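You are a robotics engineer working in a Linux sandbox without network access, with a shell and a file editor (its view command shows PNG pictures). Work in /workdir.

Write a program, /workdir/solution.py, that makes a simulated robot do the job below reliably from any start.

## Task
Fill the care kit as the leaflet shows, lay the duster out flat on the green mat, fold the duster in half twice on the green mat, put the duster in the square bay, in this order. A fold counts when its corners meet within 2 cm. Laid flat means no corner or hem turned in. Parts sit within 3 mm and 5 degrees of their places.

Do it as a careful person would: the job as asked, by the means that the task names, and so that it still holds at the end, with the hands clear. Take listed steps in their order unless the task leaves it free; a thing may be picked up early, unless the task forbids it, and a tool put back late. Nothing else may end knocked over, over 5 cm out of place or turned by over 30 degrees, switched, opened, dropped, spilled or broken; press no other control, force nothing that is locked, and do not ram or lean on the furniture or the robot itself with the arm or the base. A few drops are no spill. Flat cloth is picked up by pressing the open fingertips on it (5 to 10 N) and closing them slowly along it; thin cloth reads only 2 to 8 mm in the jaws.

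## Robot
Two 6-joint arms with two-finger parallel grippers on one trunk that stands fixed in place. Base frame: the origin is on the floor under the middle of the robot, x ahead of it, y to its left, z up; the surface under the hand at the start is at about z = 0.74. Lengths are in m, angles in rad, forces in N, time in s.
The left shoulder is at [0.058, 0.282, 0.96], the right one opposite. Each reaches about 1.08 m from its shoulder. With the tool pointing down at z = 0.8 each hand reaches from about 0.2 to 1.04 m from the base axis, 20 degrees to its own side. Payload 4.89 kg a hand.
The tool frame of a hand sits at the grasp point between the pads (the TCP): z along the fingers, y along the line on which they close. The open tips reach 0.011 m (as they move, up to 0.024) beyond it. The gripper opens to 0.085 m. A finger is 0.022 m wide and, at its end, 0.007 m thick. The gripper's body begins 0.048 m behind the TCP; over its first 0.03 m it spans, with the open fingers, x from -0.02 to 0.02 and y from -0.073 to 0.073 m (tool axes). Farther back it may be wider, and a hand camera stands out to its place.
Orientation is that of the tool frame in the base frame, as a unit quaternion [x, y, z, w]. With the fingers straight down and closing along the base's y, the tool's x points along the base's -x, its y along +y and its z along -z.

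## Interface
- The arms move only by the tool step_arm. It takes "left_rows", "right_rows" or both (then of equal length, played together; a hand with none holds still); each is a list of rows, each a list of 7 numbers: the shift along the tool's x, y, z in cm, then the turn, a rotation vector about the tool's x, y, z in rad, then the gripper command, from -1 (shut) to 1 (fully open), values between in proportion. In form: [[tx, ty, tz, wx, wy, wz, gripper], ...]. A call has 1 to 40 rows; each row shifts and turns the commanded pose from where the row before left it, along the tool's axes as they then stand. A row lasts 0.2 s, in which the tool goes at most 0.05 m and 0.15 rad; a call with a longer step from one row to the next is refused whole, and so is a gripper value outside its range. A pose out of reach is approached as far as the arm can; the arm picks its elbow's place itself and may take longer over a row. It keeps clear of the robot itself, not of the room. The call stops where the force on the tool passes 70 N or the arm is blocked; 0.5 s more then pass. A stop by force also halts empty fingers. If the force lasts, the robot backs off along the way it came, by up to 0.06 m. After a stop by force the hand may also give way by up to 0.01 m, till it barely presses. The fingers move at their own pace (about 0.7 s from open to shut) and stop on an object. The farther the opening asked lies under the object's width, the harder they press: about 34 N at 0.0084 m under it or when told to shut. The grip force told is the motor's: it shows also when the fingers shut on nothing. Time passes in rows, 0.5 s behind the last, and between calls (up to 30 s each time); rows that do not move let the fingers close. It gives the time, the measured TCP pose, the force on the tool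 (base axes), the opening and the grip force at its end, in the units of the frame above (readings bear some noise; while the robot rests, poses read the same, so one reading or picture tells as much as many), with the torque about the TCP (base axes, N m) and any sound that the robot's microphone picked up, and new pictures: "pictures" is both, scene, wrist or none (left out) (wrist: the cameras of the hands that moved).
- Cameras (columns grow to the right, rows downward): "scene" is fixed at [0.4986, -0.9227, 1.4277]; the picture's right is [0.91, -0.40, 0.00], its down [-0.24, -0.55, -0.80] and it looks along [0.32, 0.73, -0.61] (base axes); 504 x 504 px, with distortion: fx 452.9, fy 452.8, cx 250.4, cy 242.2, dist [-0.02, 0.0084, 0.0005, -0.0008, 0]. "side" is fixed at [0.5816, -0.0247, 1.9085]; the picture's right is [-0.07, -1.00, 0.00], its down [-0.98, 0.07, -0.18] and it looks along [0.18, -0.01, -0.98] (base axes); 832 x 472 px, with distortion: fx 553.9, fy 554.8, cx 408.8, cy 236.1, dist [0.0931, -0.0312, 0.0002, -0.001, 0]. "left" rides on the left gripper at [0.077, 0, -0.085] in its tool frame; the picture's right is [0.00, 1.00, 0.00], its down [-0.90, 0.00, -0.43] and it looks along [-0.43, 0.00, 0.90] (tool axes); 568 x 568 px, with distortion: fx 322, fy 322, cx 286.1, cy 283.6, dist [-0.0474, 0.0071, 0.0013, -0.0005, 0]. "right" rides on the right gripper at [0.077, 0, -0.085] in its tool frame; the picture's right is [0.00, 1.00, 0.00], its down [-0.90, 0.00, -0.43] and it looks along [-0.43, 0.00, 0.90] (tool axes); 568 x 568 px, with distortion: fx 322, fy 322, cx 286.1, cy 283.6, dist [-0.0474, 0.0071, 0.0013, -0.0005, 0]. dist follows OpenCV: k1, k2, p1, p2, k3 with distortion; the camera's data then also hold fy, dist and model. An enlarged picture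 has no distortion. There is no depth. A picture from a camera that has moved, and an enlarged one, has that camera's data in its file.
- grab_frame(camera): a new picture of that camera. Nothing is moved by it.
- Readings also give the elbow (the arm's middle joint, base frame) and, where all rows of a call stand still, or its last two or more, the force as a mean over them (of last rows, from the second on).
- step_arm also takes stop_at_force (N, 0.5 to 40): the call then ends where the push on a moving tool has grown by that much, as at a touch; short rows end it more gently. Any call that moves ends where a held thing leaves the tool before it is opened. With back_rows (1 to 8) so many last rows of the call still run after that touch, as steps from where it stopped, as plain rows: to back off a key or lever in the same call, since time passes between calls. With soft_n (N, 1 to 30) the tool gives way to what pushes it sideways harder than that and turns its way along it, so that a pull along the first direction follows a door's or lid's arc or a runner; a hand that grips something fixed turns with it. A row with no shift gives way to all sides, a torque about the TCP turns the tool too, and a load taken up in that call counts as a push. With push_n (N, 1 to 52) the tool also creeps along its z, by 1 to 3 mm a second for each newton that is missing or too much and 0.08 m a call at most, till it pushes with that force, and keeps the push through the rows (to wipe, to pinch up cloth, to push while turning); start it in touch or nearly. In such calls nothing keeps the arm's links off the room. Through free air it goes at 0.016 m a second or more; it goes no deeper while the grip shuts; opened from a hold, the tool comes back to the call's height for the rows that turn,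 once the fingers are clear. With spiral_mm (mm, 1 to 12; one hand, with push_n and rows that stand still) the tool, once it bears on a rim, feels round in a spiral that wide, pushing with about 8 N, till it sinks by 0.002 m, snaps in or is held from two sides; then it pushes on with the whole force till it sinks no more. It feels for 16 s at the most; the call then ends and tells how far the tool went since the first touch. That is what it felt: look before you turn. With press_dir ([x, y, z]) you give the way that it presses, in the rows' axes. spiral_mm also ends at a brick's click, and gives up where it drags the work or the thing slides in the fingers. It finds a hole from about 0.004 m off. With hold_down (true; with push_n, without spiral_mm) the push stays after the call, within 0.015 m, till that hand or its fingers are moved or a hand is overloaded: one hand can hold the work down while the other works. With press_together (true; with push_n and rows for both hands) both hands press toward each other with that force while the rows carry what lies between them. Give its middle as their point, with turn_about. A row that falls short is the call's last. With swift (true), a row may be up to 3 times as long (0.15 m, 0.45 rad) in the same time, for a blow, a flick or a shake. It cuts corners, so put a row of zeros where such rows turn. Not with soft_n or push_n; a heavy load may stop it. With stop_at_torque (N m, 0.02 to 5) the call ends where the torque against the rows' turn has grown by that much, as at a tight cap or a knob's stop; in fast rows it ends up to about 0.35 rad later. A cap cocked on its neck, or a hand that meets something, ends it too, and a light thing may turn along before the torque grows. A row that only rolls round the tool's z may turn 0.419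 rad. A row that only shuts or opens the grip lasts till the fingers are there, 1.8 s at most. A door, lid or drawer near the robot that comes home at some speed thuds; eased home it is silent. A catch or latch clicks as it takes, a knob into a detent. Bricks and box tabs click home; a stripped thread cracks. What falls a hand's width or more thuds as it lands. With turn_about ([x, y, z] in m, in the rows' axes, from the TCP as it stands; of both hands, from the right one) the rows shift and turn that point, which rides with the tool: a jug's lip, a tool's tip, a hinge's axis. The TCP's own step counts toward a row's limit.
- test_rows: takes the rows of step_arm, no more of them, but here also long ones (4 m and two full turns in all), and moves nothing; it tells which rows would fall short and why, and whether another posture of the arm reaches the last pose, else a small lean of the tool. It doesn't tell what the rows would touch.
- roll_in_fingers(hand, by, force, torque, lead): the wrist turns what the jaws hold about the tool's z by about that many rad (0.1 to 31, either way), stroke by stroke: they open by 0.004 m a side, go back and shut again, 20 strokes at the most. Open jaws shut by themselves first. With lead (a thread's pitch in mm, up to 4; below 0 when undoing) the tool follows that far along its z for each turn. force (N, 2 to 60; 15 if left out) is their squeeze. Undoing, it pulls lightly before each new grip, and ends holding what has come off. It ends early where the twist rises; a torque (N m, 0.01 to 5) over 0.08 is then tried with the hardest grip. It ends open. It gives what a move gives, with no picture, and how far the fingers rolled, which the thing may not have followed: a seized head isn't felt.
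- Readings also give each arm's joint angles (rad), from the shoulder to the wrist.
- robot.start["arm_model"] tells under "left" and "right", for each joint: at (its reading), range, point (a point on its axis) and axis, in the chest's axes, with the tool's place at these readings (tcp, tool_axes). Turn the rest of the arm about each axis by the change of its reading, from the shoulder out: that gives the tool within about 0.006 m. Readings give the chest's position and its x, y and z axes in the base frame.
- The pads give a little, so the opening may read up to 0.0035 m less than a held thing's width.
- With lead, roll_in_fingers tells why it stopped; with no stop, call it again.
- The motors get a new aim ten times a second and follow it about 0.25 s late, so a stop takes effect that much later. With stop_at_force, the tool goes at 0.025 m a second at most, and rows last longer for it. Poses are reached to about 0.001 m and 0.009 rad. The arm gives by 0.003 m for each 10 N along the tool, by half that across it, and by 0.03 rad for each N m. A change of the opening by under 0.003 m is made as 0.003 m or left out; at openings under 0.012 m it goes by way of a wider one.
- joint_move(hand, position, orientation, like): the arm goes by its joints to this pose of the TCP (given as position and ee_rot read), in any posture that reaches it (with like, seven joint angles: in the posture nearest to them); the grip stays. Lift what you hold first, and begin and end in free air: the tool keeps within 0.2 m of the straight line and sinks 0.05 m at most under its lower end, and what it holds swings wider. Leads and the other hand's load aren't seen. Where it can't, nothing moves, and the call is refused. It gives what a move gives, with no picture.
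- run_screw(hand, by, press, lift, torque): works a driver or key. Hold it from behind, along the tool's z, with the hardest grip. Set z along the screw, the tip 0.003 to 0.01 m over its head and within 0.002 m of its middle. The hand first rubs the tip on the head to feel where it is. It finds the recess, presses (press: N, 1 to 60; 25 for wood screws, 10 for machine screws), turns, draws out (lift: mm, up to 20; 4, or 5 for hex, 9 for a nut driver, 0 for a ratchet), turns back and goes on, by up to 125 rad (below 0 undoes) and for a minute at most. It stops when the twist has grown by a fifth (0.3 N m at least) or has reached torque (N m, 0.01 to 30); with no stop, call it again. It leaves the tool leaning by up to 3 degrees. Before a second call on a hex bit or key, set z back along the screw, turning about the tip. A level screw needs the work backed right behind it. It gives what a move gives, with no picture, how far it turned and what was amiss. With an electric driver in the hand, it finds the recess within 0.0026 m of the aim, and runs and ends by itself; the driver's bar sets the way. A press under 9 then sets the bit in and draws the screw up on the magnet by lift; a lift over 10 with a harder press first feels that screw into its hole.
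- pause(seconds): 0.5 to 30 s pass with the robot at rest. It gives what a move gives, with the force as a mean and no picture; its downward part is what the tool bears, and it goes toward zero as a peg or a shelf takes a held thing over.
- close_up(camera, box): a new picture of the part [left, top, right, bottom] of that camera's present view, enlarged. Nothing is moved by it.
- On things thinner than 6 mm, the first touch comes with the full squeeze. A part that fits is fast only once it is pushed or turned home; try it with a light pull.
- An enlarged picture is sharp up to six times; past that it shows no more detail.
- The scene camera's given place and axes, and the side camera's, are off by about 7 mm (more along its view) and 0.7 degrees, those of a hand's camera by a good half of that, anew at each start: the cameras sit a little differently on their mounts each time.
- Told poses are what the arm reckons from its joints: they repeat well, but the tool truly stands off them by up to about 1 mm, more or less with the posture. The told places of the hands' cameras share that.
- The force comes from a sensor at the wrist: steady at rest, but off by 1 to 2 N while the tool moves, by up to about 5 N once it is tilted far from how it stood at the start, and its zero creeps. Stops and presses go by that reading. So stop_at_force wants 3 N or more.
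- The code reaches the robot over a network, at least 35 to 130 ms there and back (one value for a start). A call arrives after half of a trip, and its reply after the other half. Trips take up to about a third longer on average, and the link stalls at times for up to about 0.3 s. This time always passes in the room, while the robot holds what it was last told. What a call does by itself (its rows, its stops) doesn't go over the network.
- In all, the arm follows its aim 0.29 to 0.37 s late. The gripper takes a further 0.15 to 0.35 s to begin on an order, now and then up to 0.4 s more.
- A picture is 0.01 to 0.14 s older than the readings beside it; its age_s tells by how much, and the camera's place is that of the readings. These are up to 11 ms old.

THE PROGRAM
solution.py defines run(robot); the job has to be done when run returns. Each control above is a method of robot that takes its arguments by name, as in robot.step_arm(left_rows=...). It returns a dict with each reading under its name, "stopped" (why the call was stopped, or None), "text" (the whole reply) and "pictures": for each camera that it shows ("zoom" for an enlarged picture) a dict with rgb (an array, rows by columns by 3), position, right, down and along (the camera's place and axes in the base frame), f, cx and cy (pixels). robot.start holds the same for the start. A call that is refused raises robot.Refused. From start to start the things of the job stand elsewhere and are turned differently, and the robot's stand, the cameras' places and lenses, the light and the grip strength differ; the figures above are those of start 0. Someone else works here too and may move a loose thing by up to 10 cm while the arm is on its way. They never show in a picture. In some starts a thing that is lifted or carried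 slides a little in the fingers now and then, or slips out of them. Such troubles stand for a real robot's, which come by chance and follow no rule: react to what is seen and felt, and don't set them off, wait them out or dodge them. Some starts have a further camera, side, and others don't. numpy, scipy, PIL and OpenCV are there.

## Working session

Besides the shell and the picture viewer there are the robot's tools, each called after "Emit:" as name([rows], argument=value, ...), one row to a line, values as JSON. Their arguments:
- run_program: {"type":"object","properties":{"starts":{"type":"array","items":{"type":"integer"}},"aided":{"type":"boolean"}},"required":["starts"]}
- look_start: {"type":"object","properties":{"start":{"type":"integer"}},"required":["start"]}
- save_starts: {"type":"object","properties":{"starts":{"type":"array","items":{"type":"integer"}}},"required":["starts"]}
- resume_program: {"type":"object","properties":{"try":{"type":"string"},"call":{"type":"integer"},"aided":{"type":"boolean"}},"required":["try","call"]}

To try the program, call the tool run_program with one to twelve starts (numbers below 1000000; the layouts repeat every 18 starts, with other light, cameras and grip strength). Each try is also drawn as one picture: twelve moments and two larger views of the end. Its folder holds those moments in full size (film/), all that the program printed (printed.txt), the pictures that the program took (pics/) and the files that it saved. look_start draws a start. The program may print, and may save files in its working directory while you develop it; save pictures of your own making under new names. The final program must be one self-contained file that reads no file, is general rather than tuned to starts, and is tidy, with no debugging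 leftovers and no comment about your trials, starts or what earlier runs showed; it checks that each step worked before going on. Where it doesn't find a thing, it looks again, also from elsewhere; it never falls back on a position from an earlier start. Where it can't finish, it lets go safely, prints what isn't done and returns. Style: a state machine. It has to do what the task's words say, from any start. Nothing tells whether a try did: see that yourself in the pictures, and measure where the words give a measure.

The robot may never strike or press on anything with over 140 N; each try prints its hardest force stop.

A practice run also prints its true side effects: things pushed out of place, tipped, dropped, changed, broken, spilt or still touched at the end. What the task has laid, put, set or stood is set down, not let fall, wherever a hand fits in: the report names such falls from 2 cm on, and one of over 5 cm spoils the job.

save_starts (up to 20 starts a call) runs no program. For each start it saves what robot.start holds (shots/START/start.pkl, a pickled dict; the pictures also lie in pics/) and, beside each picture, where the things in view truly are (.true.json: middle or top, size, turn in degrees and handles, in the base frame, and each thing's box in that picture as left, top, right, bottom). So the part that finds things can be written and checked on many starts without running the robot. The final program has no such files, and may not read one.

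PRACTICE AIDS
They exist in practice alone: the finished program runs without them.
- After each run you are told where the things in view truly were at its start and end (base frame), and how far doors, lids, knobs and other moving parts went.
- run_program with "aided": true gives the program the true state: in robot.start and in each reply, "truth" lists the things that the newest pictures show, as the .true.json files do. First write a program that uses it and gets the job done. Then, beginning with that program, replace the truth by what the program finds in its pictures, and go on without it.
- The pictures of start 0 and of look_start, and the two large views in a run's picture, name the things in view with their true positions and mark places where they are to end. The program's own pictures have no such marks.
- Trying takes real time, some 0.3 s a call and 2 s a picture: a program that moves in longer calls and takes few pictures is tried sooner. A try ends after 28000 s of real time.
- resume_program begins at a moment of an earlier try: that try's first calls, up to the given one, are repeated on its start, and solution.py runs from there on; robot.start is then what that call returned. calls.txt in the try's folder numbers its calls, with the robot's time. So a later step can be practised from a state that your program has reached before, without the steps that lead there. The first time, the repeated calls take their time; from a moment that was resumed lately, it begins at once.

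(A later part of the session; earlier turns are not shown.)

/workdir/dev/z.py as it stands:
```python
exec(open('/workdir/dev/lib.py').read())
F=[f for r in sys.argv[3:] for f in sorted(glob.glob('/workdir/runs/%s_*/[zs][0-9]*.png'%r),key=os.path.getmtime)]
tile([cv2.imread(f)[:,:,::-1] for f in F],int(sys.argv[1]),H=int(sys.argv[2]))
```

```bash
cd /workdir; cat dev/devrun.py dev/exp.py dev/last.sh dev/check.py
```

```text
import sys, inspect, functools, traceback
exec(open('/workdir/dev/lib.py').read())
T0=time.time(); LOG=open('log.txt','w')
def log(*a): print(*a,file=LOG,flush=True)
def short(x):
    if isinstance(x,Shape): return 'S'
    if isinstance(x,View): return 'V'
    if isinstance(x,Part): return x.name
    if isinstance(x,Rot): return 'R'
    if isinstance(x,np.ndarray): return str(np.round(x,4).tolist()) if x.size<9 else 'A%s'%(x.shape,)
    if isinstance(x,(float,np.floating)): return '%.4g'%x
    if isinstance(x,dict): return '{'+','.join('%s:%s'%(k,short(v)) for k,v in x.items())+'}'
    if isinstance(x,(list,tuple)): return '('+','.join(map(short,x[:8]))+')'
    if inspect.ismethod(x): return x.__name__
    return str(x)[:40]
TRUTH={}
class Proxy:
    def __init__(s,r): s.r=r; s.start=r.start; s.Refused=r.Refused; s.n=0; s.note(r.start)
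    def note(s,r):
        for t in r.get('truth') or []: TRUTH[t['name'].split()[-1]]=t
    def __getattr__(s,name):
        def call(**k):
            r=getattr(s.r,name)(**k); s.n+=1; s.note(r)
            who='<'.join(f.function for f in inspect.stack(0)[1:6] if f.function not in('together','move','call','wrapped','run','<module>','_run_code','_run_module_as_main'))
            if name=='step_arm':
                hs=[h for h in HANDS if h+'_rows' in k]
                log('   #%d t=%.0f/%.0f'%(s.n,r['clock'],time.time()-T0),who,{a:b for a,b in k.items() if 'rows' not in a} or '',*['%s%s F%s w%.1f'%(h[0],np.round(r[h+'_position'],4).tolist(),r[h+'_wrist_force'],1000*r[h+'_gripper_width']) for h in hs],('STOP '+r['stopped'][:90]) if r['stopped'] else '')
            elif name=='grab_frame':
                tr={t['name'].split()[-1]:t for t in r.get('truth') or []}
                log('   #%d pic'%s.n,k['camera'],*['%s%s%s'%(n,t['centre'],' TILT%s'%t['tilt'] if t.get('tilt') else '') for n,t in tr.items() if n in WATCH and 'centre' in t],*([tr['duster']['own_corners'],tr['duster']['lies_open'],tr['duster']['top_z']] if 'duster' in tr and 'cloth' in WATCH else []))
            return r
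        return call
WATCH={'tin','brush','bottle','slicker','tray'}
def trace(cls,*names):
    for n in names:
        def mk(f,n):
            @functools.wraps(f)
            def wrapped(*a,**k):
                r=f(*a,**k); log(n+short(a[1:] if cls else a),'->',short(r)); return r
            return wrapped
        if cls: setattr(cls,n,mk(getattr(cls,n),n))
        else: globals()[n]=mk(globals()[n],n)
trace(Kit,'find_part','stage_part','insert_part','check_part','check_kit','stand_part_up','inspect','is_seated','grasp','seat','carry')
trace(None,'fit_tray','fit_mat')
_cal=Station.calibrate
def calibrate(self,hand):
    _cal(self,hand); pickle.dump(dict(mount=self.mount,bench=self.bench,mat=self.mat),open('cal.pkl','wb'))
Station.calibrate=calibrate

def drawshape(views,shape,centre,half=0.27,extra=(),cell=0.001):
    plan=Plan(centre,half*0.8,half,cell); im=plan.draw(views[0],0.003)[0].clip(0,255).astype(np.uint8).copy()
    def px(p): q=(np.asarray(p)[:2]-plan.origin)/plan.cell; return int(round(q[1])),int(round(q[0]))
    for t in shape.tips:
        if t.flat: cv2.putText(im,'%.0f'%(t.cut*1000),px(t.xy-0.014*t.inward+(0.006,-0.01)),0,0.6,(255,255,255),2)
    for p in extra: cv2.circle(im,px(p),5,(255,0,255),1)
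    return im
NS=[0]; LASTV=[]
def corners(): return np.array(TRUTH['duster']['own_corners']) if 'duster' in TRUTH else np.zeros((0,3))
def record(shape,tag=''):
    d=TRUTH.get('duster',{})
    im=drawshape(shape.views,shape,shape.middle,extra=corners())
    cv2.putText(im,'%s.%d %s a%.3f o%s'%(START,NS[0],tag,shape.area,d.get('lies_open')),(4,16),0,0.55,(255,255,255),2)
    cv2.imwrite('s%02d.png'%NS[0],im[:,:,::-1])
    K=corners(); D=[round(1000*norm(K[i]-K[j])) for i,j in ((0,1),(2,3),(0,3),(1,2),(0,2),(1,3))] if len(K) else ''
    log('SHAPE',NS[0],tag,'area %.3f'%shape.area,'open',d.get('lies_open'),'top',d.get('top_z'),'box',short(shape.pose),np.round(2000*shape.half).tolist(),'flaw %.0f'%(1000*shape.flaw),'cuts',[round(1000*t.cut) for t in shape.tips if t.flat],'D',D,'corners',K.tolist()); NS[0]+=1
_find=Duster.find
def find(self):
    shape=_find(self); record(shape); return shape
Duster.find=find
_lac=Duster.look_at_corners
def lac(self):
    shape=_lac(self); NS[0]-=1; record(shape,'c'); return shape
Duster.look_at_corners=lac
trace(Spreading,'survey','lay_by_corner','lay_by_hem','best_pair','diagonal','finish','brush_corners')
trace(Duster,'pinch','carry','pull_taut')
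trace(Folding,'fold_once','fold_again','pack')
START=int(re.search(r'start(\d+)',os.getcwd()).group(1)) if 'start' in os.getcwd() else 0
V={}
_run=run
def run(robot):
    _run(Proxy(robot))
def skip_kit():
    def find_part(self):
        st=self.station; c=st.mat[1]; k=0; st.look('left',(0.7,c+0.33),0.3)
        for name,w in (('tin',.055),('brush',.032),('bottle',.034),('slicker',.024)):
            t=TRUTH[name]; xy=np.array(t['centre'][:2])
            if xy[1]<c+0.42 and xy[0]>0.65 or xy[1]<c+0.25:
                yaw=wrap(np.radians(t['yaw']-90),np.pi) if name=='brush' else 0
                to=np.array([0.62+0.07*k,c+0.62]); k+=1
                self.arms.move('left',*self.arms.approach('left',lifted(xy,0.04),tool(yaw),min(w+0.025,OPEN)),Aim(gap=w-0.01))
                self.arms.move('left',*self.arms.approach('left',lifted(to,0.042),tool(1.57)),Aim(gap=OPEN),Aim(lifted(to,CLEAR)))
        return self.then
    Kit.find_part=find_part
def resumed(robot,run):
    C=pickle.load(open('/workdir/runs/%s/cal.pkl'%run,'rb')); st=Station(Proxy(robot)); st.mount,st.bench,st.mat=C['mount'],C['bench'],C['mat']
    for h in HANDS: st.arms.gap[h]=SHUT if st.arms.width(h)<0.01 else min(st.arms.width(h),OPEN)
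    return st
def turn_no(name):
    f='/workdir/dev/count_'+name; n=int(open(f).read()) if os.path.exists(f) else 0; open(f,'w').write(str(n+1)); return n
def job(robot,run):
    st=resumed(robot,run); du=Duster(st); sp=Spreading(du); kit=Kit(st,sp.survey); kit.waiting=[]; kit.tray=np.array([0.78,round(st.mat[1],2)-0.31,0.0])
    fo=Folding(du,kit,sp); sp.then=fo.fold_once; du.expected=sp.home
    return st,du,sp,fo
def play(state):
    while state is not None: state=state()
NZ=[0]
def zoom(st,hand,xy,half=0.04,tag=''):
    v=View(st.robot.grab_frame(camera=hand)['pictures'][hand],mount=st.mount[hand]); u=v.pixels(lifted(xy,0.004)); r=norm(v.pixels(lifted(np.add(xy[:2],(0,half)),0.004))-u)
    box=[int(np.clip(a,0,567)) for a in (u[0]-r,u[1]-r,u[0]+r,u[1]+r)]
    im=np.asarray(st.robot.close_up(camera=hand,box=box)['pictures']['zoom']['rgb']).copy()
    cv2.putText(im,tag,(4,26),0,0.9,(255,255,255),2); cv2.imwrite('z%02d.png'%NZ[0],im[:,:,::-1]); NZ[0]+=1; log('ZOOM',tag,corners().tolist())
def scene(st,xy,tag='',h=0.07,half=0.24,cam='scene'):
    v=View(st.robot.start['pictures'][cam] if cam in st.robot.start.get('pictures',{}) else st.robot.grab_frame(camera=cam)['pictures'][cam],on_hand=False)
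    u=v.pixels(lifted(xy,h)); r=half*v.focal[0]/norm(lifted(xy,h)-v.place)
    box=[int(np.clip(a,0,503)) for a in (u[0]-r,u[1]-r*0.8,u[0]+r,u[1]+r*0.8)]
    im=np.asarray(st.robot.close_up(camera=cam,box=box)['pictures']['zoom']['rgb']).copy()
    cv2.putText(im,tag,(4,26),0,0.9,(255,255,255),2); cv2.imwrite('z%02d.png'%NZ[0],im[:,:,::-1]); NZ[0]+=1; log('SCENE',tag,corners().tolist())
exec(open('/workdir/dev/exp.py').read())
def run(robot):
    st,du,sp,fo=job(robot,'018_start21'); A=st.arms
    ey=np.array([0.,1.])
    for push,gaps,x in ((20,(0.04,0.07),0.785),(8,(0.07,0.055),0.735)):
        V['push']=push
        P={h:Pinch(np.array([x,0.03+SIDE[h]*0.085]),ey,g) for h,g in zip(HANDS,gaps)}
        for h in HANDS:
            p={h:P[h]}
            du.pinch(p); du.carry({h:[(P[h].xy,0.03)]},speed=0.05); log('RESULT',push,P[h].gap,x,A.width(h))
            du.let_go([h],P[h].gap)
        du.find()
#!/bin/bash
# last.sh cols H pattern
cd /workdir; d=$(ls -d runs/* | tail -1); echo $d; grep "${3:-SHAPE\|ZOOM\|SCENE\|STOP\|False}" $d/log.txt | cut -c1-220; tail -5 $d/printed.txt; python3 dev/z.py $1 $2 $(basename $d | cut -c1-3); date
import os; os.makedirs('/tmp/chk_start0',exist_ok=True); os.chdir('/tmp/chk_start0'); exec(open('/workdir/dev/devrun.py').read()); print('ok')
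```

```bash
cd /workdir; cat src/e_shape.py src/d_tray.py src/p_kit.py
```

```text
# ---------------------------------------------------------------- the duster's outline

# A pointed place of the outline: its angle, and the direction in which the cloth lies from it.
# A flat one is where two straight edges would meet squarely; cut is how far the cloth stays short of that.
Tip = namedtuple("Tip", "xy angle inward flat cut", defaults=(False, 0.0))
STEP = 0.002


def is_yellow(view):
    red, blue = view.tone @ RED, view.tone @ BLUE
    return (red + 0.3 * blue < -0.07) & (blue < 0.04) & (red > -0.26) & (red < 0.17)


class Shape:
    """The duster as seen from above. Of several views, the steepest has the say at each place."""

    def __init__(self, views, plan):
        points = lifted(plan.xy, 0.003)
        votes, seen = np.zeros((2, *plan.xy.shape[:2]))
        for view in views:
            weight = view.sees(points) / (0.05 + norm(plan.xy - view.place[:2])) ** 4
            votes += weight * (view.at(view.pixels(points), is_yellow(view).astype(np.float32)) - 0.49)
            seen += weight
        mask = largest(morph(morph(votes > 0, cv2.MORPH_CLOSE, 1), cv2.MORPH_OPEN, 1))
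        mask = ndimage.binary_fill_holes(mask)
        self.views = views
        self.area = mask.sum() * plan.cell ** 2 / DUSTER_SIDE ** 2
        self.found = self.area > 0.03
        if self.found:
            self.unseen = plan.xy[morph(mask, cv2.MORPH_DILATE, 3) & (seen == 0)]
            self.middle = plan.xy[mask].mean(0)
            self.outline = self.even_outline(plan.outline(mask))
            self.length = max(self.span_from(xy) for xy in self.outline[::2])
            self.pose, self.half = self.fit_box()
            self.flaw = self.gap_to(placed(box_outline(*self.half, 25, trim=0.025)[0], self.pose)).max()
            self.open = self.area > 0.84 and self.flaw < 0.022
            self.tips = self.find_corners()
            self.tips += [tip for tip in (self.box_corners() if self.open else self.find_tips())
                          if all(norm(tip.xy - corner.xy) > 0.03 for corner in self.tips)]

    @staticmethod
    def even_outline(border):
        """The border, smoothed and with evenly spaced points."""
        border = ndimage.gaussian_filter1d(border, 1.0, axis=0, mode="wrap")
        closed = np.vstack([border, border[:1]])
        run = np.append(0, np.cumsum(norm(np.diff(closed, axis=0))))
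        return np.column_stack([np.interp(np.arange(0, run[-1], STEP), run, axis) for axis in closed.T])

    def angles(self, arm):
        """At each point of the outline: the inner angle between the points so far on and back, and its middle."""
        on, back = (np.roll(self.outline, way * int(arm / STEP), 0) - self.outline for way in (-1, 1))
        start = np.arctan2(on[:, 1], on[:, 0])
        angle = (np.arctan2(back[:, 1], back[:, 0]) - start) % (2 * np.pi)
        return angle, start + angle / 2

    def find_tips(self):
        sharp = self.angles(0.014)[0]
        angle, middle = self.angles(0.028)
        both = sharp + angle
        peaks = (both == ndimage.minimum_filter1d(both, 21, mode="wrap")) & (both < np.radians(295))
        return [Tip(self.outline[i], angle[i], heading(middle[i])) for i in np.flatnonzero(peaks)]

    def edge_lines(self, way):
        """For each point of the outline, the line through a stretch further on or back: middle, direction, scatter."""
        steps = np.arange(9, 41)
        stretch = self.outline[(np.arange(len(self.outline))[:, None] + way * steps) % len(self.outline)]
        middle = stretch.mean(1)
        direction = unit(np.einsum("k,nkj->nj", steps - steps.mean(), stretch))
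        return middle, direction, np.einsum("nkj,nj->nk", stretch - middle[:, None], across(direction)).std(1)

    def find_corners(self):
        (a, on, rough_on), (b, back, rough_back) = self.edge_lines(1), self.edge_lines(-1)
        angle = np.arctan2(np.sum(across(on) * back, -1), np.sum(on * back, -1))
        meet = a + on * (np.sum((b - a) * across(back), -1) / np.minimum(np.sum(on * across(back), -1), -0.1))[:, None]
        rough = np.maximum(rough_on, rough_back)
        flaw = np.abs(angle - np.pi / 2) / 0.3 + rough / 0.002 + norm(meet - self.outline) / 0.01
        good = (np.abs(angle - np.pi / 2) < 0.27) & (rough < 0.0022) & (norm(meet - self.outline) < 0.022)
        peaks = good & (flaw == ndimage.minimum_filter1d(np.where(good, flaw, np.inf), 41, mode="wrap"))
        return [Tip(meet[i], angle[i], unit(on[i] + back[i]), True, self.gap_to(meet[i])) for i in np.flatnonzero(peaks)]

    def span_from(self, xy):
        return norm(self.outline - xy).max()

    def gap_to(self, points):
        return norm(np.asarray(points)[..., None, :] - self.outline).min(-1)

    def fit_box(self):
        """The rectangle that the outline follows: its pose and its half sides."""
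        centre, size, degrees = cv2.minAreaRect(self.outline.astype(np.float32))
        yaw = wrap(np.radians(degrees), np.pi / 2)
        size = size if abs(wrap(np.radians(degrees) - yaw, np.pi)) < 0.1 else size[::-1]

        def misses(s):
            return np.max(np.abs(placed(self.outline - s[:2], (0, 0, -s[2]))) - s[3:], axis=1)

        box = least_squares(misses, [*centre, yaw, *np.divide(size, 2)], loss="cauchy", f_scale=0.003, x_scale=0.001).x
        return box[:3], box[3:]

    def box_corners(self):
        places = placed(self.half * np.array([(1, 1), (-1, 1), (-1, -1), (1, -1)]), self.pose)
        return [Tip(xy, np.pi / 2, unit(self.pose[:2] - xy), True, self.gap_to(xy)) for xy in places]

    def nearest(self, xy):
        return self.outline[np.argmin(norm(self.outline - xy))]

    def lies_within(self, pose, half):
        return (np.abs(placed(self.outline - pose[:2], (0, 0, -pose[2]))) < half).all()


# ---------------------------------------------------------------- the tray

TRAY_HALF = np.array([0.15, 0.105])
TRAY_WALL, TRAY_HEIGHT, TRAY_FLOOR = 0.004, 0.022, 0.005
INSERT_HEIGHT, INSERT_EDGE = 0.017, 0.06
BAY_MIDDLE = np.array([-0.042, 0.0])


def spot_tray(view, mat):
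    """Rough pose of the tray, its pockets at the far end, or None."""
    plan = Plan(placed((0.0, -0.33), mat), 0.3, 0.3, 0.003)
    points = lifted(plan.xy, INSERT_HEIGHT)
    felt, hide = (view.at(view.pixels(points), likeness(view, paint)) for paint in ("felt", "rosewood"))
    votes = view.sees(points) * (2 * np.maximum(felt, hide) - 1).astype(np.float32)
    size = TRAY_HALF[::-1] * 2 / plan.cell
    best, pose = 0.3 * size.prod(), None
    for yaw in mat[2] + np.radians(np.arange(-40, 41, 2)):
        stencil = np.zeros((131, 131), np.float32)
        cv2.fillConvexPoly(stencil, cv2.boxPoints(((65, 65), size, -np.degrees(yaw))).round().astype(int), 1)
        score = cv2.filter2D(votes, -1, stencil * size.prod() / stencil.sum(), borderType=cv2.BORDER_CONSTANT)
        if score.max() > best:
            best = score.max()
            pose = np.append(plan.xy[np.unravel_index(score.argmax(), score.shape)], yaw)
    return pose


def tray_edges(view, pose, empty):
    """Edges of the tray as (image that rises across them, points, normals, least slope, weight)."""
    rim, outward = box_outline(*(TRAY_HALF - TRAY_WALL), 40, trim=0.01)
    facing = np.sum((view.place[:2] - placed(rim, pose)) * placed(outward, (0, 0, pose[2])), -1) < 0
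    foot = np.where(rim[:, 0] > INSERT_EDGE, INSERT_HEIGHT, TRAY_FLOOR)
    not_felt = ~morph(np.abs(view.tone @ RED + 0.1) < 0.14, cv2.MORPH_OPEN, 3)
    yield not_felt, np.column_stack([rim, np.where(facing, foot, TRAY_HEIGHT)]), outward, 0.05, 0.3
    step = np.column_stack([np.full(30, INSERT_EDGE), np.linspace(-0.09, 0.09, 30), np.full(30, INSERT_HEIGHT)])
    yield view.rgb.sum(-1), step, np.tile((1.0, 0.0), (30, 1)), 2.0, 0.5
    for part in empty:
        if part.round:
            outward = ring(48)
            border = outward * (part.width / 2 + 0.0006)
        else:
            border, outward = box_outline(0.0367, 0.0157, 12, trim=0.003)
        points = np.column_stack([border + part.pocket, np.full(len(border), INSERT_HEIGHT)])
        yield view.rgb.sum(-1), points, outward, 2.0, 1.0


def fit_tray(view, pose, empty):
    """Fits the tray's walls and the pockets of the parts in empty. Gives its pose, or None.

    The tray's level is left a little free: that takes up the camera's error in depth.
    """
    state = np.append(pose, 0.0)
    for reach in (0.012, 0.005, 0.002, 0.0015):
        rows = []
        for image, local, normals, least, weight in tray_edges(view, state, empty):
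            points = lifted(placed(local, state), state[3]) + local[:, 2:] * UP
            edge, slope = find_steps(view, image, points, placed(normals, (0, 0, state[2])), reach)
            rows.append(np.hstack([edge, local, weight * normals])[slope > least])
        edge, local, normals = np.split(np.concatenate(rows), (2, 5), axis=1)
        if np.abs(normals).sum(0).min() < 8:
            return None

        def misses(s):
            off = view.onto(edge, BENCH_Z + s[3] + local[:, 2]) - placed(local, s)
            return np.append(np.sum(off * placed(normals, (0, 0, s[2])), -1), 0.05 * s[3])

        state = least_squares(misses, state, loss="cauchy", f_scale=reach / 6, x_scale=0.001, max_nfev=25).x
    return state[:3] if np.median(np.abs(misses(state))) < 0.0004 and abs(state[3]) < 0.008 else None


# ---------------------------------------------------------------- filling the kit

Sighting = namedtuple("Sighting", "pose floor lying")
PLAY = 0.022
SKIM = 0.015


class Kit:
    """The states that put the four parts into their pockets, in the order of the leaflet."""

    def __init__(self, station, then):
        self.station, self.arms, self.then = station, station.arms, then
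        self.waiting = list(PARTS)
        self.seen = {}
        self.heap = np.zeros((0, 2))
        self.tray = None
        self.foot = 0.0
        self.tries = Counter()

    @property
    def part(self):
        return self.waiting[0]

    # ---- states

    def find_part(self):
        """Finds the next part and decides what it needs."""
        if not self.waiting:
            return self.check_kit
        self.tries[self.part] += 1
        if self.tries[self.part] > 12:
            raise Trouble("the %s cannot be brought into its pocket" % self.part.name)
        if self.tray is None:
            self.measure_tray()
        for hand, view in self.search():
            for xy in self.candidates(self.part, view):
                sighting = self.inspect(self.part, xy, view)
                if sighting is not None:
                    self.seen[self.part] = sighting
                    if sighting.lying:
                        return self.stand_part_up
                    return self.insert_part if self.is_staged(sighting) else self.stage_part
        raise Trouble("the %s is not to be seen" % self.part.name)

    def stage_part(self):
        """Brings the part to a free spot on the mat, where the right hand can take it squarely."""
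        pose, floor, _ = self.seen[self.part]
        hand = self.hand_for(pose)
        yaw, width = self.freest_grasp(pose, floor)
        if self.grasp(hand, pose, floor, yaw, width):
            self.bring_to_stage(hand, floor)
        return self.find_part

    def insert_part(self):
        """Centres the part between the right hand's fingers, carries it over and seats it."""
        part, pose = self.part, self.seen[self.part].pose
        self.measure_tray(part)
        pocket = placed(part.pocket, self.tray)
        final = self.tray[2] + np.pi / 2 * part.round
        yaw = final if part.round else wrap(pose[2], np.pi)
        if not self.grasp("right", pose, 0.0, yaw - np.copysign(np.pi / 2, yaw), part.length):
            return self.find_part
        self.let_go("right", part.length, part.height - part.tips + 0.008)
        if not self.grasp("right", self.arms.place("right"), 0.0, yaw, part.width, look=False):
            return self.find_part
        rest = self.arms.place("right")[2]
        if not self.carry("right", 0.0, pocket, tool(final)):
            return self.find_part
        if self.seat(pocket, tool(final), rest + TRAY_FLOOR):
            self.let_go("right", part.width - 0.014, part.height - part.tips + 0.012)
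            return self.check_part
        self.bring_to_stage("right", self.arms.place("right")[2] - rest)
        return self.find_part

    def check_part(self):
        """Presses lightly on the part: it is home if its top is at the right height, over its pocket."""
        top = BENCH_Z + TRAY_FLOOR + self.part.height + tip_reach(SHUT)
        self.arms.move("right", Aim(gap=SHUT))
        self.arms.move("right", Aim([*self.arms.place("right")[:2], top - 0.004], speed=CREEP / 2), stop_at_force=5)
        low_enough = self.arms.place("right")[2] < top + 0.0025
        if self.is_seated(self.part, self.view_pockets()) and low_enough:
            self.seen.pop(self.waiting.pop(0))
        else:
            self.seen[self.part] = Sighting(np.append(placed(self.part.pocket, self.tray), 0.0), TRAY_FLOOR, False)
        return self.find_part

    def check_kit(self):
        view = self.view_pockets()
        self.waiting = [part for part in PARTS if not self.is_seated(part, view)]
        return self.find_part if self.waiting else self.then

    def stand_part_up(self):
        raise Trouble("the %s has fallen over" % self.part.name)

    # ---- looking

    def search(self):
        """Pictures in which the part may be: first where it was last, then all over the bench."""
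        last = self.seen.get(self.part)
        if last is not None and self.tries[self.part] > 1:
            hand = self.hand_for(last.pose)
            yield hand, self.station.look(hand, last.pose[:2] - (0.03, 0.0), 0.22)
        for hand, ahead, left, height, yaw in (
                ("left", -0.09, 0.33, 0.30, 0.0), ("right", -0.06, -0.15, 0.30, 0.0),
                ("left", -0.02, 0.45, 0.26, 1.2), ("left", -0.02, 0.2, 0.26, -1.2),
                ("right", -0.04, -0.45, 0.28, 0.0), ("right", 0.03, -0.1, 0.28, 1.2)):
            view = self.station.look(hand, self.station.on_mat(ahead, left), height, yaw)
            self.note_obstacles(view)
            yield hand, view

    def bench_plan(self):
        return Plan(self.station.on_mat(0.02, 0.0), 0.25, 0.75, 0.004)

    def candidates(self, part, view):
        """Places where the view may show the part, best first."""
        fits = [max((fit_part(part, [view], xy, lying=lying) for lying in (False, part.height > 0.04)),
                    key=lambda fit: fit[2]) for xy in spot_part(part, view, self.bench_plan())]
        return [pose for pose, area, share in sorted(fits, key=lambda fit: -fit[2]) if share > 0.45 and area > 100]

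    def note_obstacles(self, view):
        for part in self.waiting[1:]:
            for pose in self.candidates(part, view)[:1]:
                self.seen[part] = Sighting(pose, 0.0, False)
        plan = Plan(self.station.on_mat(0.05, 0.25), 0.27, 0.5, 0.01)
        points = lifted(plan.xy, 0.02)
        yellow = view.at(view.pixels(points), is_yellow(view).astype(np.float32)) * view.sees(points) > 0.5
        self.heap = np.vstack([self.heap[~view.sees(lifted(self.heap, 0.02))],
                               plan.xy[morph(yellow, cv2.MORPH_OPEN, 1)]])

    def inspect(self, part, pose, wide_view):
        """Looks at a place from close by. Gives how the part stands or lies there, or None."""
        hand = self.hand_for(pose)
        views = [self.station.look(hand, pose[:2] + (0.03, 0.0), CLEAR), wide_view]
        floors = (TRAY_FLOOR, INSERT_HEIGHT, TRAY_HEIGHT + 0.004) if self.over_tray(pose[:2], 0.01) else (0.0,)
        fits = [(*fit_part(part, views, pose[:2], floor, lying), floor, lying)
                for floor in floors for lying in {False, part.height > 0.04}]
        pose, _, share, floor, lying = max(fits, key=lambda fit: fit[1] * (2 - 1 / (fit[2] + 1e-6)))
        return Sighting(pose, floor, lying) if share > 0.55 else None

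    def measure_tray(self, part=None):
        """Finds the tray; exactly so round the part's pocket."""
        station = self.station
        for attempt in range(4):
            if self.tray is None or attempt:
                view = station.look("right", station.on_mat(-0.02 - 0.04 * (attempt // 2), -0.31), 0.25)
                rough = spot_tray(view, station.mat)
                self.tray = None if rough is None else fit_tray(view, rough, self.waiting)
            if self.tray is not None and part is not None:
                view = station.look("right", placed(part.pocket, self.tray), CLEAR, np.pi / 2 * (attempt % 2))
                self.tray = fit_tray(view, self.tray, self.waiting)
            if self.tray is not None:
                return
        raise Trouble("the tray is not to be seen")

    def view_pockets(self):
        for _ in range(2):
            view = self.station.look("right", placed((0.105, -0.015), self.tray), CLEAR + 0.01, self.tray[2])
            pose = fit_tray(view, self.tray, self.waiting[1:])
            if pose is not None:
                self.tray = pose
                break
            self.tray = None
            self.measure_tray()
        return view

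    def is_seated(self, part, view):
        pocket = placed(part.pocket, self.tray)
        pose, _, share = fit_part(part, [view], pocket, TRAY_FLOOR)
        return share > 0.5 and norm(pose[:2] - pocket) < 0.004

    # ---- planning

    def hand_for(self, pose):
        left = pose[1] - self.station.mat[1]
        return "right" if left < -0.1 or left < 0.1 and stretch_of("right", pose) < 0.87 else "left"

    def over_tray(self, xy, margin):
        local = placed(np.asarray(xy) - self.tray[:2], (0, 0, -self.tray[2]))
        return (np.abs(local) < TRAY_HALF + margin).all(-1)

    def obstacles(self):
        """All but the part in work, as upright cylinders: rows of x, y, radius, height."""
        rows = [(*xy, 0.008, 0.04) for xy in self.heap]
        rim = placed(box_outline(*TRAY_HALF, 16)[0], self.tray)
        rows += [(*xy, 0.002, TRAY_HEIGHT) for xy in rim]
        for part in PARTS:
            if part not in self.waiting:
                pose, floor = np.append(placed(part.pocket, self.tray), self.tray[2]), TRAY_FLOOR
            elif part is not self.part and part in self.seen:
                pose, floor, _ = self.seen[part]
            else:
                continue
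            for along in np.linspace(-0.5, 0.5, 4) * (part.length - part.width):
                rows.append((*placed((along, 0.0), pose), part.width / 2, floor + part.height))
        return np.array(rows)

    def room_at(self, xy):
        things = self.obstacles()
        return np.min(norm(things[:, :2] - xy[:2]) - things[:, 2])

    def is_staged(self, sighting):
        return sighting.floor == 0 and self.hand_for(sighting.pose) == "right" and self.room_at(sighting.pose) > 0.08

    def hand_room(self, xy, yaw, gap, tips, things):
        """For each obstacle, how far it stays from a hand with its tips so high at the places xy."""
        rise = things[:, 3] - tips
        span = np.interp(rise, (0.0, 0.03, 0.045, 0.06), (gap / 2 + 0.009, gap / 2 + 0.012, gap / 2 + 0.03, 0.072))
        half = np.column_stack([np.interp(rise, (0.03, 0.06), (0.012, 0.02)), span])
        local = placed(things[:, :2] - np.asarray(xy)[..., None, :2], (0, 0, -yaw))
        return np.where(rise > -0.003, norm(np.maximum(np.abs(local) - half, 0)) - things[:, 2], 1.0)

    def freest_grasp(self, pose, floor):
        """The hand's yaw that leaves most room to the neighbours, and the width held at that yaw."""
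        part, things = self.part, self.obstacles()
        if part.round:
            choices = [(yaw, part.width, 0.004 * abs(yaw)) for yaw in np.radians(np.arange(-90, 91, 15))]
        else:
            choices = [(wrap(pose[2], np.pi), part.width, 0.0), (wrap(pose[2] + np.pi / 2, np.pi), part.length, 0.02)]
        return max(choices, key=lambda c: min(
            0.025, self.hand_room(pose, c[0], min(c[1] + PLAY, OPEN), floor + part.tips, things).min()) - c[2])[:2]

    def way(self, start, goal, yaws):
        """A short, low way for the held part: its places, and how high its foot must be at each."""
        part, things = self.part, self.obstacles()
        best = None
        for bend in np.vstack([[(start + goal) / 2], Plan((start + goal) / 2, 0.2, 0.2, 0.04).xy.reshape(-1, 2)]):
            if not -0.17 < bend[0] - self.station.mat[0] < 0.12:
                continue
            way = np.vstack([np.linspace(start, bend, 13)[:-1], np.linspace(bend, goal, 13)])
            room = norm(things[:, :2] - way[:, None]) - things[:, 2] - part.length / 2
            for yaw in yaws:
                room = np.minimum(room, self.hand_room(way, yaw, part.width, part.tips + SKIM, things))
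            tight = room < np.minimum(0.015, np.minimum(room[0], room[-1]) - 0.003).clip(0.003)
            heights = ndimage.maximum_filter1d(np.max(tight * things[:, 3], 1), 3) + SKIM
            cost = np.sum(norm(np.diff(way, axis=0)) * (1 + 60 * heights[1:]))
            if best is None or cost < best[0]:
                best = cost, way, heights
        return best[1:]

    # ---- handling

    def grasp(self, hand, pose, floor, yaw, width, look=True):
        """Takes hold of the part from above. Tells whether the fingers hold it."""
        part, arms, gap = self.part, self.arms, min(width + PLAY, OPEN)
        place = lifted(pose, floor + part.tips + tip_reach(width))
        above = place + (part.height - part.tips + 0.008) * UP
        if look:
            self.station.make_room(hand, place)
            if not arms.move(hand, *arms.approach(hand, above, tool(yaw), gap), Aim()):
                return False
            now, _, share = fit_part(part, [self.station.snap(hand)], pose[:2], floor)
            if share < 0.45 or norm(now[:2] - pose[:2]) > 0.005:
                return False
        else:
            arms.move(hand, Aim(above, tool(yaw), gap))
        if arms.move(hand, Aim(place, speed=CREEP), stop_at_force=4):
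            arms.move(hand, Aim(gap=width - 0.01))
            if abs(arms.width(hand) - width) < 0.004:
                return True
        self.let_go(hand, width)
        return False

    def let_go(self, hand, width, rise=None):
        here = self.arms.place(hand)
        rise = BENCH_Z + CLEAR - here[2] if rise is None else rise
        self.arms.move(hand, Aim(gap=min(width + PLAY, OPEN)), Aim(), Aim(here + max(rise, 0) * UP, speed=CARRY))

    def carry(self, hand, floor, goal, turn=None):
        """Carries the held part, whose foot is floor high now, until it hangs low over goal."""
        arms = self.arms
        start, width = arms.place(hand), arms.width(hand)
        self.station.make_room(hand, goal)
        turns = [arms.turn(hand)] + [turn] * (turn is not None)
        way, heights = self.way(start[:2], goal, [yaw_of(t) for t in turns])
        heights[0] = max(heights[0], floor + SKIM * (floor <= TRAY_FLOOR))
        heights = np.maximum(heights, self.over_tray(way, 0.0) * (TRAY_HEIGHT + 0.01))
        places = np.column_stack([way, start[2] - floor + heights])
        keep = [0] + [i for i in range(1, len(way) - 1) if norm(places[i - 1] + places[i + 1] - 2 * places[i]) > 1e-6]
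        aims = [Aim(place, turn if i else None, speed=CARRY) for i, place in enumerate(places[keep + [-1]])]
        if arms.move(hand, *aims) and abs(arms.width(hand) - width) < 0.003:
            self.foot = heights[-1]
            return True
        self.lost(hand, width)
        return False

    def lost(self, hand, width):
        """The part has left the fingers: they open and rise, and it will be sought below them."""
        self.seen[self.part] = Sighting(np.append(self.arms.place(hand)[:2], 0.0), 0.0, False)
        self.let_go(hand, width)

    def bring_to_stage(self, hand, floor):
        """Sets the held part down on a free spot of the mat that both hands reach."""
        arms, mat = self.arms, self.station.mat
        spots = [placed((ahead, left - 0.3 * mat[1]), mat) for ahead in (-0.09, -0.04) for left in (-0.03, 0.02, -0.08)]
        spot = max(spots, key=lambda xy: min(self.room_at(xy), 0.11))
        width = arms.width(hand)
        if self.carry(hand, floor, spot):
            arms.move(hand, Aim(arms.place(hand) - (self.foot + 0.01) * UP, speed=CREEP), stop_at_force=3)
            self.lost(hand, width)

    def seat(self, pocket, turn, level):
        """Lowers the held part into its pocket; level is the TCP's height with the part home."""
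        arms, width = self.arms, self.arms.width("right")

        def sunk():
            return arms.place("right")[2] < level + 0.007 and abs(arms.width("right") - width) < 0.003

        mouth = np.append(pocket, level + INSERT_HEIGHT - TRAY_FLOOR + 0.004)
        arms.move("right", Aim(mouth, turn, speed=CREEP), stop_at_force=3)
        arms.settle("right", np.append(pocket, arms.place("right")[2]), turn, 0.0004)
        arms.move("right", Aim(arms.place("right") - 0.02 * UP, speed=CREEP / 2), stop_at_force=4)
        if not sunk():
            arms.move("right", Aim(rows=8), push_n=8)
        if not sunk():
            arms.move("right", Aim(rows=3), push_n=8, spiral_mm=4)
        return sunk()
```

```bash
cd /workdir; cat src/c_parts.py; cat runs/027_start21/printed.txt | tail -20; ls runs/027_start21; cat shots/3/*.true.json 2>/dev/null | head -c 3500; nproc; free -g
```

```text
# ---------------------------------------------------------------- the parts of the kit

# Colours as limits (weights, low, high) on a pixel's tone less the bench's tone.
PAINTS = {
    "beech": ((RED + 0.25 * BLUE + 0.05 * LIGHT, 0.032, 0.13), (BLUE, -0.22, 0.14), (LIGHT, -0.7, 0.6)),
    "shaded beech": ((RED, 0.02, 0.18), (BLUE, -0.28, -0.09), (LIGHT, -1.4, -0.3)),
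    "lid": ((RED, -1.6, -0.33), (BLUE - 0.2 * RED, 0.24, 0.36)),
    "steel": ((RED, -0.36, -0.14), (BLUE, 0.26, 0.52), (LIGHT, -0.45, 1.2)),
    "amber": ((RED, 0.2, 0.6), (BLUE, -0.9, -0.1), (LIGHT, -1.4, -0.15)),
    "label": ((RED, -0.18, -0.05), (BLUE, 0.12, 0.32), (LIGHT, -0.6, 0.7)),
    "black": ((RED, -0.28, -0.05), (BLUE, 0.22, 0.52), (LIGHT, -2.2, -0.65)),
    "felt": ((RED, -0.18, -0.04), (BLUE, 0.06, 0.3), (LIGHT, -0.9, 0.5)),
    "rosewood": ((RED + 0.3 * BLUE, 0.09, 0.55), (BLUE, -0.14, 0.42), (LIGHT, -1.8, -0.55)),
}


def likeness(view, paint):
    """For each pixel, from 0 to 1, how much of it shows the paint."""
    if paint not in view.likeness:
        within = [(view.tone @ weights > low) & (view.tone @ weights < high)
                  for weights, low, high in PAINTS[paint]]
        view.likeness[paint] = cv2.GaussianBlur(np.all(within, 0).astype(np.float32), (0, 0), 0.8)
    return view.likeness[paint]


def lathed(paints, *profile):
    """Surface samples of a turned shape, its profile given as (radius, height) from below."""
    points, facets = [], []
    for a, b in zip(np.array(profile[:-1]), np.array(profile[1:])):
        count = int(np.ceil(norm(b - a) / 0.0025))
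        for share in (np.arange(count) + 0.5) / count:
            radius, height = a + share * (b - a)
            around = ring(int(radius * 2000) + 6)
            slope = (b - a) * 2 * np.pi * radius / count / len(around)
            points.append(np.column_stack([radius * around, np.full(len(around), height)]))
            facets.append(np.column_stack([slope[1] * around, np.full(len(around), -slope[0])]))
    return paints, np.concatenate(points), np.concatenate(facets)


def block(paints, half, height, faces):
    """Surface samples of a box whose middle is so high: of its faces across the given axes."""
    points, facets = [], []
    for axis in faces:
        counts = np.where(np.arange(3) == axis, 1, np.ceil(np.divide(half, 0.00125))).astype(int)
        grid = (np.indices(counts).reshape(3, -1).T + 0.5) / counts * 2 - 1
        for normal in (np.eye(3)[axis], -np.eye(3)[axis])[:1 + (axis < 2)]:
            points.append((grid + normal) * half + height * UP)
            facets.append(np.tile(normal * 4 * np.prod(half) / half[axis] / len(grid), (len(grid), 1)))
    return paints, np.concatenate(points), np.concatenate(facets)


class Part:
    """Size, grasp height of the fingertips, pocket (in the tray's frame) and looks of a part."""

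    def __init__(self, name, length, width, height, tips, pocket, skin):
        self.name, self.length, self.width, self.height = name, length, width, height
        self.tips, self.pocket, self.skin = tips, np.array(pocket), skin
        self.round = length == width


PARTS = (
    Part("brush", 0.076, 0.032, 0.032, 0.0165, (0.1032, 0.0086),
         [block(["beech"], (0.037, 0.015, 0.007), 0.0245, (2,)),
          block(["beech", "shaded beech"], (0.0375, 0.0155, 0.006), 0.0235, (0, 1))]),
    Part("tin", 0.055, 0.055, 0.026, 0.0145, (0.1032, 0.0657),
         [lathed(["lid"], (0.0205, 0.026), (0.0, 0.026)),
          lathed(["steel"], (0.0275, 0.022), (0.0265, 0.0255), (0.0245, 0.026))]),
    Part("slicker", 0.024, 0.024, 0.062, 0.019, (0.1032, -0.0794),
         [lathed(["rosewood"], (0.0, 0.0), (0.012, 0.0), (0.012, 0.058), (0.009, 0.062), (0.0, 0.062))]),
    Part("bottle", 0.034, 0.034, 0.078, 0.019, (0.1032, -0.0375),
         [lathed(["amber", "label"], (0.0, 0.0), (0.017, 0.0), (0.017, 0.046)),
          lathed(["amber", "black"], (0.017, 0.046), (0.017, 0.052), (0.012, 0.059)),
          lathed(["black"], (0.0105, 0.061), (0.0105, 0.078), (0.0, 0.078))]),
)


def match_part(part, views, poses, floor, lying):
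    """For each pose (x, y, yaw): the area in pixels that fits the part's looks, and the whole area."""
    fitting, whole = np.zeros((2, len(poses)))
    turns = Rot.from_euler("z", poses[:, 2:]) * Rot.from_euler("y", np.pi / 2 * lying)
    turns = turns.as_matrix().transpose(0, 2, 1)
    middles = lifted(poses, floor + (part.width if lying else part.height) / 2)[:, None]
    for paints, points, facets in part.skin:
        points, facets = middles + (points - part.height / 2 * UP) @ turns, facets @ turns
        for view in views:
            rays = view.place - points
            area = np.maximum(np.sum(facets * rays, -1), 0) / norm(rays) ** 3 * view.focal[0] ** 2
            area *= view.sees(points) & (points[..., 2] > BENCH_Z + INSERT_HEIGHT * (floor > 0))
            uv = view.pixels(points)
            fitting += np.sum(area * np.max([view.at(uv, likeness(view, p)) for p in paints], 0), -1)
            whole += area.sum(-1)
    return fitting, whole


def fit_part(part, views, start, floor=0.0, lying=False):
    """Climbs from the place start to the pose that fits best. Gives (pose, fitting area, share)."""
    turnable = lying or not part.round
    poses = np.array([[*start, yaw] for yaw in np.arange(0, 2 * np.pi, 0.4 if turnable else 7)])
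    moves = np.vstack([np.zeros(3), np.pad(ring(6), ((0, 0), (0, 1)))] + [(0, 0, 25), (0, 0, -25)] * turnable)
    step = 0.008
    for count in range(40):
        fitting, whole = match_part(part, views, poses, floor, lying)
        best = np.argmax(2 * fitting - whole)
        pose, area, share = poses[best], fitting[best], fitting[best] / (whole[best] + 1e-9)
        if count and best == 0:
            step /= 2
        if step < 0.0002:
            break
        poses = pose + step * moves
    return pose, area, share


def spot_part(part, view, region):
    """Rough places, best first, where the picture shows the part's main paint within the plan region."""
    points = lifted(region.xy, part.height * 0.8)
    paint = part.skin[0][0][0]
    votes = view.at(view.pixels(points), likeness(view, paint)) * view.sees(points)
    votes = ndimage.gaussian_filter(votes, 0.3 * part.width / region.cell, mode="constant")
    peaks = (votes == ndimage.maximum_filter(votes, int(0.05 / region.cell))) & (votes > 0.2)
    return region.xy[peaks][np.argsort(-votes[peaks])][:4]
calls.txt
film
film.png
log.txt
pics
printed.txt
s00.png
s01.png
solution.py
2
               total        used        free      shared  buff/cache   available
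Mem:               3           0           3           0           0           3
Swap:              0           0           0
```

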